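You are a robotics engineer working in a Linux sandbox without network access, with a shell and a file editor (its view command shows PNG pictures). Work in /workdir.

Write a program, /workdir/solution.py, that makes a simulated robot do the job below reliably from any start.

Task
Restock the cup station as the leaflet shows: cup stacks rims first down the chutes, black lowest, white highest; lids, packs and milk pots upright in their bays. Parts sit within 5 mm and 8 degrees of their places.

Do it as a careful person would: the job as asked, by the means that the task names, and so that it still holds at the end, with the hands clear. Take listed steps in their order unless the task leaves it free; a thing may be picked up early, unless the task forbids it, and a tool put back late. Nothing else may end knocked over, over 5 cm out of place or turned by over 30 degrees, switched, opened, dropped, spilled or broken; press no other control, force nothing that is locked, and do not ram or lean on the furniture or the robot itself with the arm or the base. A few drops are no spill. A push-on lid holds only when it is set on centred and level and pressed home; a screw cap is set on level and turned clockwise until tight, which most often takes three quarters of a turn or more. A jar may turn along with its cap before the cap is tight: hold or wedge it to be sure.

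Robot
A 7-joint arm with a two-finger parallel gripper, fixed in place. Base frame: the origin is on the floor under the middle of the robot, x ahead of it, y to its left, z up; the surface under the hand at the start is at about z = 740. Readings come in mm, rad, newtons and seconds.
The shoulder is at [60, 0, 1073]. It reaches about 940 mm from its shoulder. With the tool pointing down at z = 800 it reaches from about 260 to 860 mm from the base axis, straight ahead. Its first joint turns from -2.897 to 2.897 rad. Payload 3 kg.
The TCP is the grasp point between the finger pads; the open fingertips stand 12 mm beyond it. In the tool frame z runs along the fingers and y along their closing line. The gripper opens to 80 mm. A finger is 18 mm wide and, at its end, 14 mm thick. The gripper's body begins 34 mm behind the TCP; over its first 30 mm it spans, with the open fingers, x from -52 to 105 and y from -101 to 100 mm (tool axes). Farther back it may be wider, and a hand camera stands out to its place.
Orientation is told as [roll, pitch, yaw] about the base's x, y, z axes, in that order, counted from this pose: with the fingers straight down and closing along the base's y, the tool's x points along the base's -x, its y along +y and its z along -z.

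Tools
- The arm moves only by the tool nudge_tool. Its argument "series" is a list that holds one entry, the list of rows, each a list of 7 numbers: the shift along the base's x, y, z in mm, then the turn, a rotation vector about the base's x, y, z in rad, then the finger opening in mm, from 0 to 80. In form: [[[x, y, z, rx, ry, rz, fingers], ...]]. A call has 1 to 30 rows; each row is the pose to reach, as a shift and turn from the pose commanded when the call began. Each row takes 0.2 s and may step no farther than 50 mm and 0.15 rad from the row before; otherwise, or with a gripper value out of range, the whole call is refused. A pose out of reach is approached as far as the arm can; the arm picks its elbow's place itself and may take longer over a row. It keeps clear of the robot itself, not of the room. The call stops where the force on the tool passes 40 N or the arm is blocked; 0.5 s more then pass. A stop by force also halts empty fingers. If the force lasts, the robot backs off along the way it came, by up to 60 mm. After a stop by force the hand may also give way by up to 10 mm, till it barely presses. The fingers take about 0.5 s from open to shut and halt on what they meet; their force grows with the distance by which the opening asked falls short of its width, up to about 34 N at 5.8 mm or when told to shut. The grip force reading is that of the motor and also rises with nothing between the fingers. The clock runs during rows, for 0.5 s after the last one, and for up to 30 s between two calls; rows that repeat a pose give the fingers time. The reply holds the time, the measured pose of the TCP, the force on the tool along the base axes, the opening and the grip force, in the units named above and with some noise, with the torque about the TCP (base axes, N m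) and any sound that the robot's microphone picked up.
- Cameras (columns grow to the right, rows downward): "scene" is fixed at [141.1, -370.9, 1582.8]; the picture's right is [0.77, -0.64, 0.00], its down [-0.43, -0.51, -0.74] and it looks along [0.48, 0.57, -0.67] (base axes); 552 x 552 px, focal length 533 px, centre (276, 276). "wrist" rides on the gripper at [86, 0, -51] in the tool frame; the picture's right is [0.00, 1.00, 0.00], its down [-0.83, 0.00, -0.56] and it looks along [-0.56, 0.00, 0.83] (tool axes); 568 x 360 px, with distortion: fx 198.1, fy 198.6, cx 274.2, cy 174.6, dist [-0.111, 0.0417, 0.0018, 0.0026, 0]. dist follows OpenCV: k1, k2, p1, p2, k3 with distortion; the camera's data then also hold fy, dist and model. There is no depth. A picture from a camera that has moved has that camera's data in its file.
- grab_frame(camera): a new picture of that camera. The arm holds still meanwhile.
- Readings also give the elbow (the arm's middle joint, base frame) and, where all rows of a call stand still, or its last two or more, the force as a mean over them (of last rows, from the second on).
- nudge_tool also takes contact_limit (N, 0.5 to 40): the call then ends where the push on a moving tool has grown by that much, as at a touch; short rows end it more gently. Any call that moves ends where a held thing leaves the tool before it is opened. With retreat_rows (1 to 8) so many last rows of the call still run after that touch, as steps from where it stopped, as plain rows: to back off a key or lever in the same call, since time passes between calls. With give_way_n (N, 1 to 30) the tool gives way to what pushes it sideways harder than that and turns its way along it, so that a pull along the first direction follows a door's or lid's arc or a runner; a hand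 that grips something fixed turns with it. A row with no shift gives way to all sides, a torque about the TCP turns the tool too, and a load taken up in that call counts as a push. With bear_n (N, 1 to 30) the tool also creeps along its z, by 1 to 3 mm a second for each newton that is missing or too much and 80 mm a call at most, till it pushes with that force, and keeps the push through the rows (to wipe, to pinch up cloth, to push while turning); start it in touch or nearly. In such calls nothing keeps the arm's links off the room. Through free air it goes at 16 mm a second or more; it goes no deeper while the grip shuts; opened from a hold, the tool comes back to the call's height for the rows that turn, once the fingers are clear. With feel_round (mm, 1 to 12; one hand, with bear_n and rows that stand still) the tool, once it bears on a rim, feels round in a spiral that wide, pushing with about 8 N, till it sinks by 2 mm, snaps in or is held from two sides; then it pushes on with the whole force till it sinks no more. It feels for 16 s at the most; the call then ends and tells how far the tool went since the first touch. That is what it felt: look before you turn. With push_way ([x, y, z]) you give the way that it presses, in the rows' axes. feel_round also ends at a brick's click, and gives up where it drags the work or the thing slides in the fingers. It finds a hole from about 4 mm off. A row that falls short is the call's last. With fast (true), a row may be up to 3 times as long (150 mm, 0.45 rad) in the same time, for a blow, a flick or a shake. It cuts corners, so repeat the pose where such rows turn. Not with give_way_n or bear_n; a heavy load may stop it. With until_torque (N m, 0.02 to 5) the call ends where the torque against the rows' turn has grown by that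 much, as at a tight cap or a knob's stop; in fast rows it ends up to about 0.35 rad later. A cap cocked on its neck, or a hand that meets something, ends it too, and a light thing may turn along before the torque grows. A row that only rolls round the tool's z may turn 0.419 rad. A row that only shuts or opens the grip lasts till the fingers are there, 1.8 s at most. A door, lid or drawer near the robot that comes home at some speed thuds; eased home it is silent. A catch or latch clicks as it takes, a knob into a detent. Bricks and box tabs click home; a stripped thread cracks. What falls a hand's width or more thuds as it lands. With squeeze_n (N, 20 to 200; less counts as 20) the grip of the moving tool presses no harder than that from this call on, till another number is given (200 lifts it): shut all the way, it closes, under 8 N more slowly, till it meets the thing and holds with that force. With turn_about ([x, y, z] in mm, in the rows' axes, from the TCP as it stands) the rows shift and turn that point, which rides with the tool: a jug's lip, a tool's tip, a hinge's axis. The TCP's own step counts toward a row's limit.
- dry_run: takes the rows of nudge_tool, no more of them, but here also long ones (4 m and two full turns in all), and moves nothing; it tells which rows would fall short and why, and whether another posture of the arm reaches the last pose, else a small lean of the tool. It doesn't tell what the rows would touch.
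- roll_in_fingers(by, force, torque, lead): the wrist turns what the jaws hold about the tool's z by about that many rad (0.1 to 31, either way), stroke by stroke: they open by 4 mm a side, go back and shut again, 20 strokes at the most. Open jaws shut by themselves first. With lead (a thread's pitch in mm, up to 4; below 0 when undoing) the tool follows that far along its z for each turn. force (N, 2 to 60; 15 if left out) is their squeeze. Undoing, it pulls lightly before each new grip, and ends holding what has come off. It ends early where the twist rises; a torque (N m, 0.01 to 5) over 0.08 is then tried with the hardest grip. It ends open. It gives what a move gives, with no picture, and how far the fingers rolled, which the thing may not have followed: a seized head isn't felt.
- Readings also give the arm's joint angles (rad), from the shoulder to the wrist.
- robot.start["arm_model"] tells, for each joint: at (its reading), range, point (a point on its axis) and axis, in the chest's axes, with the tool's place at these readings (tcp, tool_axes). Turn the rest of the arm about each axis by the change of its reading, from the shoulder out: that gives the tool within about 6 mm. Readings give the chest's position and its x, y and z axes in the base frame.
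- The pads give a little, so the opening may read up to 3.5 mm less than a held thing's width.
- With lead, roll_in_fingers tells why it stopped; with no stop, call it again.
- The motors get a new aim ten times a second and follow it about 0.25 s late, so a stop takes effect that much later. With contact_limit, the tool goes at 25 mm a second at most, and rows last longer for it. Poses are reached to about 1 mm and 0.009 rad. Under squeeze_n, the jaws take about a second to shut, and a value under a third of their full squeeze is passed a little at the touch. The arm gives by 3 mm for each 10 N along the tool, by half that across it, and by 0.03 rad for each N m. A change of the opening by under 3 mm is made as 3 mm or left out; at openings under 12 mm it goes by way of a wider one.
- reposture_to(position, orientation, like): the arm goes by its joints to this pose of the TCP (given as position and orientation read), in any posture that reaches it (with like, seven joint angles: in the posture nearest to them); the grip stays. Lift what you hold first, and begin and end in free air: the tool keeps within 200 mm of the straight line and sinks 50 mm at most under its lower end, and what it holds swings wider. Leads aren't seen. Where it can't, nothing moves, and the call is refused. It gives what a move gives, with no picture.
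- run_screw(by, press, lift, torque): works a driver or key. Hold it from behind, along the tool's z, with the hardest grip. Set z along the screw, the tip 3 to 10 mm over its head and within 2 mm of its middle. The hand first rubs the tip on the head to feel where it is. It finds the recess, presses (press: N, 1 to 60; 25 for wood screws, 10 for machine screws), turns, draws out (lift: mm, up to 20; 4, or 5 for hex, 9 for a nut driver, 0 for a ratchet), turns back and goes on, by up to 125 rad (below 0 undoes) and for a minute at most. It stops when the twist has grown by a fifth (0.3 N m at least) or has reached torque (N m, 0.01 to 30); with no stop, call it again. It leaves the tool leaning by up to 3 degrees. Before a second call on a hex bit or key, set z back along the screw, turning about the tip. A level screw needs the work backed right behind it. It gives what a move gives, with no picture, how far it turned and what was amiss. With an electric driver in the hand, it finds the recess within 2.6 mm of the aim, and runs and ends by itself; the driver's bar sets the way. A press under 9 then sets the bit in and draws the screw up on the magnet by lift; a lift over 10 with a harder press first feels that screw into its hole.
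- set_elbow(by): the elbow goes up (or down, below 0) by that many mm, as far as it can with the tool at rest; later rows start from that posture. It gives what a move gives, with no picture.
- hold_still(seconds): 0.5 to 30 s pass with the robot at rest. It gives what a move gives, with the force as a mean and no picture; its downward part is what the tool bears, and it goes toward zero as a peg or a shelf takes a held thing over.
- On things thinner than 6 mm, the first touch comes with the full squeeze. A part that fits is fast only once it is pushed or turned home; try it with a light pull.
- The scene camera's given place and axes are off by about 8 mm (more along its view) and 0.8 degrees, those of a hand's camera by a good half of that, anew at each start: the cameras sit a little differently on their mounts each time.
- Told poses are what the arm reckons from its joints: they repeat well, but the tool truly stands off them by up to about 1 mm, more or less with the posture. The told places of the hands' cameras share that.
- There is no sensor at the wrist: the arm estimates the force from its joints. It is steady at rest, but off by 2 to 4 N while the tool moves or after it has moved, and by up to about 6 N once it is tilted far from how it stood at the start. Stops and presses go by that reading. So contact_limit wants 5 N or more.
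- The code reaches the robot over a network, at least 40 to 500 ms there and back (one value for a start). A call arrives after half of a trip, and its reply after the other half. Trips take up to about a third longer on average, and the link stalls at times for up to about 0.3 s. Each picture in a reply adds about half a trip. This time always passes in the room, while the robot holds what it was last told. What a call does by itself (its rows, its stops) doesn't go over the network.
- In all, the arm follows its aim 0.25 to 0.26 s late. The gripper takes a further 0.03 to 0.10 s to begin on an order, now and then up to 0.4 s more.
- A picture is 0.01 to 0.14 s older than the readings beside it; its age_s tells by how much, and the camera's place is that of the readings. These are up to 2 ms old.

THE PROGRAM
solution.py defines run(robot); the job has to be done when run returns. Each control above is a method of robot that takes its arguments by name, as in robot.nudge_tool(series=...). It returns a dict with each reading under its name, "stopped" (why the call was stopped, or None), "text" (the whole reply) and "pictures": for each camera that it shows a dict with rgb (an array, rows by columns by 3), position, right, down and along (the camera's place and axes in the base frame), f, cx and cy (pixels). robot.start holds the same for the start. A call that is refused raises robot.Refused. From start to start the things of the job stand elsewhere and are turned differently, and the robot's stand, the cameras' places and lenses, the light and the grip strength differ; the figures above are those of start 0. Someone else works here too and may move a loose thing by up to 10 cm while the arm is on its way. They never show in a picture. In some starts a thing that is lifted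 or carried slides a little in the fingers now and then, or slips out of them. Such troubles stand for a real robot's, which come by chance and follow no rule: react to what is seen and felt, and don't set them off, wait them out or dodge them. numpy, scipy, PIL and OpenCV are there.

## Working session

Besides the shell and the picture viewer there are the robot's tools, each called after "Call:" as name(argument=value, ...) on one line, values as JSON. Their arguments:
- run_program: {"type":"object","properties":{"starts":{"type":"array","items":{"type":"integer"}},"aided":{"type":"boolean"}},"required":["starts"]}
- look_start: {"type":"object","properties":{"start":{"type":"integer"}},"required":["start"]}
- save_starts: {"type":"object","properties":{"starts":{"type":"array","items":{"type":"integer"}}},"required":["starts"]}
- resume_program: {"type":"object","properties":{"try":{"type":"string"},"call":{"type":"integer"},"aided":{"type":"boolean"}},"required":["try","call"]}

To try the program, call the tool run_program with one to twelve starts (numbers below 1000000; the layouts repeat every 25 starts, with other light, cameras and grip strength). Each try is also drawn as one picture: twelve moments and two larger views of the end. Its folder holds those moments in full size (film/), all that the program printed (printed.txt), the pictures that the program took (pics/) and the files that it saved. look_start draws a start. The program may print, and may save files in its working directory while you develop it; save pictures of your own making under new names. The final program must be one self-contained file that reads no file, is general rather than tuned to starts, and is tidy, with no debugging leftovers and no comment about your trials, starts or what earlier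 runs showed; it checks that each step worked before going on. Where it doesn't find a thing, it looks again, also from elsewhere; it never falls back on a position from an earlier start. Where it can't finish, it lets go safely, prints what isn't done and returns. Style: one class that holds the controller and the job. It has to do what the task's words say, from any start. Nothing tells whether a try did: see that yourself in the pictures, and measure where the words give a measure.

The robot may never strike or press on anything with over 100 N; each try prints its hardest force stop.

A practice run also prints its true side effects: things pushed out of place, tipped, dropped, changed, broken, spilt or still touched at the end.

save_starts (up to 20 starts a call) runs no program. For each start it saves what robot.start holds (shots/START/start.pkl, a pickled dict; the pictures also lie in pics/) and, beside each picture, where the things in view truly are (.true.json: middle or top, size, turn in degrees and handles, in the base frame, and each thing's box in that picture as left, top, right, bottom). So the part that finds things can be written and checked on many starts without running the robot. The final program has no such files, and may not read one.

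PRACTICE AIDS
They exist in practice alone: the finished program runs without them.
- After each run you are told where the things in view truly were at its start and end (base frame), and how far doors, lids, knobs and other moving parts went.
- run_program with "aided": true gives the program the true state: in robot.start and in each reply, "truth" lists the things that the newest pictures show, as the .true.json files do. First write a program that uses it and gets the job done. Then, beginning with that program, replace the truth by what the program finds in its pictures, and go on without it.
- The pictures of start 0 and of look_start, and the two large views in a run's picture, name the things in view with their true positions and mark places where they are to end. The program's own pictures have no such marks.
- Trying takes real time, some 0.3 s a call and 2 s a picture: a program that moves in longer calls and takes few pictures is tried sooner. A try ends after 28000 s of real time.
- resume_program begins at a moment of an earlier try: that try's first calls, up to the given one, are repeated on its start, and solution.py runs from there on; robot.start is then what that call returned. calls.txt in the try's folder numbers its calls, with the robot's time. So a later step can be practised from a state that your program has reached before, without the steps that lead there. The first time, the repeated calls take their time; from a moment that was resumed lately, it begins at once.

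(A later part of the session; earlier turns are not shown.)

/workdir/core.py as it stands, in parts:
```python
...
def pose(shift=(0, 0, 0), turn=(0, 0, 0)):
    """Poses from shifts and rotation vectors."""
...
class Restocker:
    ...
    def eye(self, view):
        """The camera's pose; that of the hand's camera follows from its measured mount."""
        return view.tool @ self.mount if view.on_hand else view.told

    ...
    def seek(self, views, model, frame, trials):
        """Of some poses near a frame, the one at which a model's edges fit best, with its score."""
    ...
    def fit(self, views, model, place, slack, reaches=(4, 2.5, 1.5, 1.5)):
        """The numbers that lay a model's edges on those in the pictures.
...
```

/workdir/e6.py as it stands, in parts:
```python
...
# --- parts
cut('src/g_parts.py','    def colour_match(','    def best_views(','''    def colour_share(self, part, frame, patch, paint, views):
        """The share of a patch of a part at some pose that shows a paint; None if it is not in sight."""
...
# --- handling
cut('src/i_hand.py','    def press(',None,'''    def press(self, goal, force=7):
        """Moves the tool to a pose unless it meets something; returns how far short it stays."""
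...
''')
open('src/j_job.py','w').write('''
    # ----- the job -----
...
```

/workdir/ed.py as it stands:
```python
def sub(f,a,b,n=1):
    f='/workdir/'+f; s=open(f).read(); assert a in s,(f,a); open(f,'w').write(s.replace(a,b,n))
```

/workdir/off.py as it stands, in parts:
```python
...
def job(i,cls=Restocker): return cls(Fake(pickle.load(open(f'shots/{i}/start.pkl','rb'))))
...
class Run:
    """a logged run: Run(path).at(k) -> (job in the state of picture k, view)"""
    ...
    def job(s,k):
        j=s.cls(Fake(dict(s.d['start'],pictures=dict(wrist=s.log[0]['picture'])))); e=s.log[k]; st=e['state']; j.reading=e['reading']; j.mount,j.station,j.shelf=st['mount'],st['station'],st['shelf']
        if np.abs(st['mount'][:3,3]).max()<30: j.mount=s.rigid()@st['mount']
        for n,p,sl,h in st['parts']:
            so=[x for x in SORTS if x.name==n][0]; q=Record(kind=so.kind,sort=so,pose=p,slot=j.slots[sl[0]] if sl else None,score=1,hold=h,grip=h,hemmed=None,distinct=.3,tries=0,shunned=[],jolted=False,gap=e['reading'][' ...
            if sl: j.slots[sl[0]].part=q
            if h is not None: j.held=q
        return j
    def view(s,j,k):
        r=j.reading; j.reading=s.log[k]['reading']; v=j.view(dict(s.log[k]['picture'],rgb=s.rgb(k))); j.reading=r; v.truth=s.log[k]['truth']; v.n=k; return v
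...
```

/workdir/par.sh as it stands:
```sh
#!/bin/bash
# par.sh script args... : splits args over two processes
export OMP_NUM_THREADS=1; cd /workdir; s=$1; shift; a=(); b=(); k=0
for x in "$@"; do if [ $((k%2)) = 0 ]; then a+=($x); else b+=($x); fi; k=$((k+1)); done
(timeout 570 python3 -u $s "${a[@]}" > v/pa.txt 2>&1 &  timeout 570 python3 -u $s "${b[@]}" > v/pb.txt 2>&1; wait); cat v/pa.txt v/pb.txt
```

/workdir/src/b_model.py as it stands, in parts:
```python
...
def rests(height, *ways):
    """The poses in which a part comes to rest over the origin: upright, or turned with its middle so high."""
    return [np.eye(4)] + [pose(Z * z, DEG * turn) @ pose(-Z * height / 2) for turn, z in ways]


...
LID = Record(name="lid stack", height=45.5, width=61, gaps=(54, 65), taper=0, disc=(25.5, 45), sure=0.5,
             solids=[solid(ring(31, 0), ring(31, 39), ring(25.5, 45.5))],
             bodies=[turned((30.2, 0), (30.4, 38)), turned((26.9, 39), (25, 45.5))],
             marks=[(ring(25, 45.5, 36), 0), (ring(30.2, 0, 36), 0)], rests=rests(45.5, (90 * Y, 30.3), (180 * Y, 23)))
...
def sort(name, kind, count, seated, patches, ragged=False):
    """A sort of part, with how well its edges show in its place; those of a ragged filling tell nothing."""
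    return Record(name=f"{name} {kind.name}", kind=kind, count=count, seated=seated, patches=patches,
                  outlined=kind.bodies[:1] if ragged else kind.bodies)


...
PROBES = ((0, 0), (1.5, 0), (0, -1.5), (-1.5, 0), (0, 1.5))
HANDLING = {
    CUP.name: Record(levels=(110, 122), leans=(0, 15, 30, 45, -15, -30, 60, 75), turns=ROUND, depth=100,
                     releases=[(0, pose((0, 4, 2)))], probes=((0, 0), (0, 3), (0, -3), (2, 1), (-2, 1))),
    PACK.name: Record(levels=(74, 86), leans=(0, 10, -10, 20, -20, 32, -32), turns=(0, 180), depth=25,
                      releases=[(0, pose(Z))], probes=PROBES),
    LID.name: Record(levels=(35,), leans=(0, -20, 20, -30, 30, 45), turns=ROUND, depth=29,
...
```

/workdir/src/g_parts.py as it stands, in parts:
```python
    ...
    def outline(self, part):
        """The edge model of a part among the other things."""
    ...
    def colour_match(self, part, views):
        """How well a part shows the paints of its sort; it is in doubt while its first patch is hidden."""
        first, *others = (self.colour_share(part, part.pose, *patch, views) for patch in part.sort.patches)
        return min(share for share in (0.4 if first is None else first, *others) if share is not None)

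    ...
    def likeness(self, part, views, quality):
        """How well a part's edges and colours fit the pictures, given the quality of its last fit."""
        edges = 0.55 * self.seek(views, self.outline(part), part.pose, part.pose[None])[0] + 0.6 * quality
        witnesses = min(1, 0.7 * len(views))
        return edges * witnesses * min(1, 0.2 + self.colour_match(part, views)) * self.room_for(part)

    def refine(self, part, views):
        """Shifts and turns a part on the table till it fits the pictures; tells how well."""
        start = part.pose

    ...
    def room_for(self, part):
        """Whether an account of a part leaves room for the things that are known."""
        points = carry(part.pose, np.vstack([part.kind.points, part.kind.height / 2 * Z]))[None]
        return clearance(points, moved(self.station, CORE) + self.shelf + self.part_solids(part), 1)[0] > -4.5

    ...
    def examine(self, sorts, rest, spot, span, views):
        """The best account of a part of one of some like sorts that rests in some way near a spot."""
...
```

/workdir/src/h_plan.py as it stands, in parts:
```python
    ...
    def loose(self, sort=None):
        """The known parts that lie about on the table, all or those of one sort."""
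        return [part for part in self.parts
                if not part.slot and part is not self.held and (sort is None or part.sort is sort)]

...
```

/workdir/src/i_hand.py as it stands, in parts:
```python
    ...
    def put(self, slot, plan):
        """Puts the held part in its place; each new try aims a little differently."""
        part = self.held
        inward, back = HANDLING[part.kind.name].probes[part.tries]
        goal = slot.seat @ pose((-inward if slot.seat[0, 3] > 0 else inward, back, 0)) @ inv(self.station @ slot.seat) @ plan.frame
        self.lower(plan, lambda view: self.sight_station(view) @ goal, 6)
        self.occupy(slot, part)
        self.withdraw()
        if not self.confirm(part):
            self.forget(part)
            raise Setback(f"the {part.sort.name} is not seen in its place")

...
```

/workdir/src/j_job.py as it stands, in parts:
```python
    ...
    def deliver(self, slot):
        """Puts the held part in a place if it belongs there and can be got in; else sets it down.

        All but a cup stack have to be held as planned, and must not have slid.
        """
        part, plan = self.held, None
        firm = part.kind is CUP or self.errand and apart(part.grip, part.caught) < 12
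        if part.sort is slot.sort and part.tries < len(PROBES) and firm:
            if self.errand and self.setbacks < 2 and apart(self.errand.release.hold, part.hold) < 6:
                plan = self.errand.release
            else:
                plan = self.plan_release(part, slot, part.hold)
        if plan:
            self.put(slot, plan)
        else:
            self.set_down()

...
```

```bash
cd /workdir; cat > x2.py <<'E'
from off import *
import re
# scores of the three lid rests on logged surveys
for name in sys.argv[1:]:
    if ':' in name: name,ks=name.split(':'); ks=list(map(int,ks.split(',')))
    else: ks=None
    r=Run(name)
    if ks is None: ks=[k for k,e in enumerate(r.log) if 'survey' in e['tag']]
    j=r.job(ks[-1]+1); vs=[r.view(j,k) for k in ks]; out=[]
    for p in [p for p in j.loose() if p.kind is LID]:
        j.parts=[q for q in j.parts if q is not p]; spot=np.r_[p.pose[:2,3],740]
        a=j.examine([p.sort],np.eye(4),spot,0,vs)
        out.append(p.sort.name[:5]+' %.2f'%a.score+''.join(' %.2f(%.1f)'%(b.score,b.pose[2,2]) for b in [j.examine([p.sort],rest,spot,21,vs) for rest in LID.rests[1:]]))
        j.parts.append(p)
    print(name,' | '.join(out))
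E
ls runs | grep -e ^018 -e ^019 | tr '\n' ' '; ./par.sh x2.py 020_start54:215,216,217 $(ls runs | grep -e '^018_start[0-9]*$' -e '^019_start[0-9]*$')
```

```text
018_start25 018_start35 018_start37 018_start39 018_start41 018_start42 019_start43 019_start44 019_start45 019_start46 019_start49 019_start51 019_start55 019_start58 020_start54 white 0.83 0.57(0.0) 0.83(-1.0) | black 0.55 0.45(0.0) 1.01(-1.0)
018_start35 black 0.80 0.48(0.0) 0.56(-1.0) | black 0.76 0.53(0.0) 0.52(-1.0) | white 0.67 0.40(0.0) 0.47(-1.0)
018_start39 black 0.74 0.37(0.0) 0.60(-1.0) | white 0.57 0.34(0.0) 0.54(-1.0) | black 0.63 0.41(0.0) 0.58(-1.0)
018_start42 black 0.73 0.48(0.0) 0.62(-1.0) | black 0.73 0.55(0.0) 0.68(-1.0) | white 0.51 0.41(0.0) 0.43(-1.0)
019_start44 black 0.76 0.62(0.0) 0.70(-1.0) | black 0.77 0.54(0.0) 0.59(-1.0) | white 0.68 0.42(0.0) 0.47(-1.0)
019_start46 black 0.70 0.41(0.0) 0.53(-1.0) | black 0.72 0.41(0.0) 0.64(-1.0) | white 0.65 0.34(0.0) 0.53(-1.0)
019_start51 black 0.87 0.44(0.0) 0.67(-1.0) | black 0.75 0.42(0.0) 0.66(-1.0) | white 0.69 0.46(0.0) 0.60(-1.0)
019_start58 black 0.74 0.50(0.0) 0.65(-1.0) | black 0.70 0.44(0.0) 0.50(-1.0) | white 0.64 0.42(0.0) 0.49(-1.0)
018_start25 black 0.77 0.51(0.0) 0.46(-1.0) | white 0.76 0.44(0.0) 0.57(-1.0) | black 0.77 0.47(0.0) 0.60(-1.0)
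018_start37 black 0.79 0.47(0.0) 0.59(-1.0) | white 0.70 0.52(0.0) 0.58(-1.0) | black 0.72 0.50(0.0) 0.57(-1.0)
018_start41 black 0.74 0.56(0.0) 0.72(-1.0) | black 0.70 0.49(0.0) 0.60(-1.0) | white 0.63 0.37(0.0) 0.52(-1.0)
019_start43 black 0.73 0.51(0.0) 0.65(-1.0) | white 0.76 0.46(0.0) 0.54(-1.0) | black 0.76 0.46(0.0) 0.50(-1.0)
019_start45 black 0.70 0.38(0.0) 0.46(-1.0) | black 0.66 0.49(0.0) 0.54(-1.0) | white 0.52 0.37(0.0) 0.41(-1.0)
019_start49 black 0.75 0.48(0.0) 0.52(-1.0) | black 0.75 0.52(0.0) 0.66(-1.0) | white 0.64 0.41(0.0) 0.53(-1.0)
019_start55 black 0.76 0.49(0.0) 0.60(-1.0) | black 0.70 0.41(0.0) 0.50(-1.0) | white 0.64 0.44(0.0) 0.52(-1.0)
```

```bash
cd /workdir; python - <<'E'
from ed import sub
sub('src/g_parts.py','''        """How well a part's edges and colours fit the pictures, given the quality of its last fit."""
        edges = 0.55 * self.seek(views, self.outline(part), part.pose, part.pose[None])[0] + 0.6 * quality
        witnesses = min(1, 0.7 * len(views))
        return edges * witnesses * min(1, 0.2 + self.colour_match(part, views)) * self.room_for(part)
''','''        """How well a part's edges and colours fit the pictures, given the quality of its last fit.

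        It takes more to believe a single picture, or that a lid stack is upside down.
        """
        edges = 0.55 * self.seek(views, self.outline(part), part.pose, part.pose[None])[0] + 0.6 * quality
        credit = min(1, 0.7 * len(views)) * (0.78 if part.kind is LID and part.pose[2, 2] < -0.9 else 1)
        return edges * credit * min(1, 0.2 + self.colour_match(part, views)) * self.room_for(part)
''')
sub('src/i_hand.py','''        goal = slot.seat @ pose((-inward if slot.seat[0, 3] > 0 else inward, back, 0)) @ inv(self.station @ slot.seat) @ plan.frame
''','''        probe = pose((-inward if slot.seat[0, 3] > 0 else inward, back, 0))
        goal = slot.seat @ probe @ inv(self.station @ slot.seat) @ plan.frame
''')
sub('src/j_job.py','part.tries < len(PROBES)','part.tries < len(HANDLING[part.kind.name].probes)')
E
./build.sh devbase.py; ls runs | grep '^009' | tr '\n' ' '; ./par.sh o12.py 0 1 2 3 4 5 6 7 8 9 10 11
```

```text
009_start1 009_start10 009_start11 009_start12 009_start13 009_start14 009_start15 009_start16 009_start17 009_start18 009_start19 009_start2 009_start20 009_start21 009_start22 009_start23 009_start24 009_start3 009_start4 009_start5 009_start6 009_start7 009_start8 009_start9 Traceback (most recent call last):
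  File "/workdir/o12.py", line 7, in <module>
    j,vs,d=dataset(f'runs/009_start{i}',D); j.mount,j.station=cal[i]; t=time.time(); j.cands=[]
           ~~~~~~~^^^^^^^^^^^^^^^^^^^^^^^^
  File "/workdir/off.py", line 22, in dataset
    d=pickle.load(open(path+'/log.pkl','rb')); j=cls(Fake(dict(d['start'],**d['log'][0]['reading'],pictures=dict(wrist=d['log'][0]['picture'])))); vs=[]
                  ~~~~^^^^^^^^^^^^^^^^^^^^^^
FileNotFoundError: [Errno 2] No such file or directory: 'runs/009_start0/log.pkl'
1 shelf [-213.  115.  246.  122.] 19 min {'cup': (0.69, 0.31), 'pac': (0.84, 0.0), 'lid': (0.68, 0.44), 'pot': (0.71, 0.17)} err [1.65 0.86] 0.89 0.3 21.9
3 shelf [-231.  168.  227.  154.] 19 min {'cup': (0.57, 0.27), 'pac': (0.76, 0.19), 'lid': (0.69, 0.45), 'pot': (0.92, 0.0)} err [1.7  0.97] 0.84 0.3 23.0
5 shelf [-227.  135.  231.  157.] 19 min {'cup': (0.64, 0.27), 'pac': (0.8, 0.23), 'lid': (0.65, 0.37), 'pot': (0.85, 0.0)} err [1.43 1.76] 0.82 0.3 32.4
7 shelf [-229.  175.  230.  174.] 19 min {'cup': (0.73, 0.33), 'pac': (0.88, 0.25), 'lid': (0.72, 0.45), 'pot': (0.94, 0.0)} err [2.04 0.7 ] 1.07 0.4 25.0
9 shelf [-230.  175.  229.  175.] 19 min {'cup': (0.64, 0.24), 'pac': (0.76, 0.16), 'lid': (0.68, 0.36), 'pot': (0.87, 0.0)} err [2.57 0.64] 0.95 0.3 47.5
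11 shelf [-223.  184.  236.  176.] 19 min {'cup': (0.64, 0.23), 'pac': (0.79, 0.22), 'lid': (0.68, 0.43), 'pot': (0.95, 0.14)} err [1.97 0.36] 0.79 0.4 27.8
```

```bash
cd /workdir; ./par.sh o12.py 2 4 6 8 10 12 13 14 15 16 17 18 19 20 21 22 23 24
```

```text
2 shelf [-253.  148.  205.  169.] 19 min {'cup': (0.71, 0.22), 'pac': (0.75, 0.37), 'lid': (0.66, 0.4), 'pot': (0.79, 0.0)} err [2.24 0.7 ] 1.1 0.4 24.2
6 shelf [-230.  174.  229.  175.] 19 min {'cup': (0.59, 0.22), 'pac': (0.8, 0.34), 'lid': (0.63, 0.61), 'pot': (0.86, 0.21)} err [3.51 1.45] 1.49 0.4 23.4
10 shelf [-236.  184.  223.  177.] 19 min {'cup': (0.61, 0.2), 'pac': (0.69, 0.2), 'lid': (0.54, 0.33), 'pot': (0.76, 0.0)} err [5.1  4.75] 2.36 0.3 85.1
13 shelf [-239.  124.  220.  112.] 19 min {'cup': (0.64, 0.3), 'pac': (0.78, 0.27), 'lid': (0.69, 0.32), 'pot': (0.86, 0.09)} err [2.39 0.84] 1.38 0.3 39.1
15 shelf [-243.  120.  212.  182.] 19 min {'cup': (0.62, 0.25), 'pac': (0.76, 0.2), 'lid': (0.74, 0.35), 'pot': (0.92, 0.0)} err [1.56 0.84] 0.82 0.4 24.7
17 shelf [-240.  160.  219.  154.] 19 min {'cup': (0.72, 0.31), 'pac': (0.78, 0.26), 'lid': (0.65, 0.49), 'pot': (0.92, 0.0)} err [2.97 0.4 ] 1.08 0.3 29.7
19 shelf [-228.  167.  230.  145.] 19 min {'cup': (0.66, 0.19), 'pac': (0.6, 0.25), 'lid': (0.64, 0.38), 'pot': (0.75, 0.22)} err [2.7  0.62] 1.27 0.4 69.2
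21 shelf [-228.  129.  231.  154.] 19 min {'cup': (0.57, 0.34), 'pac': (0.71, 0.3), 'lid': (0.65, 0.41), 'pot': (0.82, 0.0)} err [1.61 0.73] 0.87 0.3 69.4
23 shelf [-208.  160.  250.  131.] 19 min {'cup': (0.69, 0.35), 'pac': (0.89, 0.35), 'lid': (0.76, 0.37), 'pot': (0.97, 0.0)} err [1.95 0.96] 0.86 0.3 33.3
4 shelf [-219.  162.  240.  160.] 19 min {'cup': (0.6, 0.42), 'pac': (0.72, 0.19), 'lid': (0.6, 0.27), 'pot': (0.91, 0.0)} err [2.69 1.43] 1.33 0.4 54.9
8 shelf [-230.  175.  229.  175.] 19 min {'cup': (0.66, 0.33), 'pac': (0.75, 0.21), 'lid': (0.65, 0.48), 'pot': (0.84, 0.0)} err [2.67 0.83] 1.14 0.3 84.6
12 shelf [-230.  175.  229.  175.] 19 min {'cup': (0.57, 0.37), 'pac': (0.84, 0.17), 'lid': (0.64, 0.36), 'pot': (0.76, 0.0)} err [2.7  2.39] 1.22 0.3 24.9
14 shelf [-230.  175.  229.  175.] 19 min {'cup': (0.66, 0.31), 'pac': (0.77, 0.21), 'lid': (0.64, 0.41), 'pot': (0.87, 0.0)} err [1.91 1.01] 1.06 0.3 23.2
16 shelf [-215.  138.  244.  132.] 19 min {'cup': (0.61, 0.27), 'pac': (0.87, 0.15), 'lid': (0.59, 0.39), 'pot': (0.84, 0.0)} err [2.09 0.99] 0.83 0.4 29.9
18 shelf [-230.  172.  229.  178.] 19 min {'cup': (0.56, 0.25), 'pac': (0.76, 0.0), 'lid': (0.64, 0.41), 'pot': (0.82, 0.0)} err [2.07 1.34] 1.1 0.3 36.7
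20 shelf [-236.  168.  223.  183.] 19 min {'cup': (0.65, 0.26), 'pac': (0.87, 0.17), 'lid': (0.62, 0.45), 'pot': (0.9, 0.0)} err [3.06 0.63] 1.53 0.4 51.2
22 shelf [-229.  175.  230.  174.] 19 min {'cup': (0.6, 0.43), 'pac': (0.77, 0.14), 'lid': (0.63, 0.45), 'pot': (0.88, 0.22)} err [1.83 1.87] 0.78 0.4 24.3
24 shelf [-232.  183.  226.  210.] 19 min {'cup': (0.56, 0.22), 'pac': (0.67, 0.22), 'lid': (0.66, 0.62), 'pot': (0.83, 0.22)} err [2.05 0.92] 1.06 0.4 54.7
```

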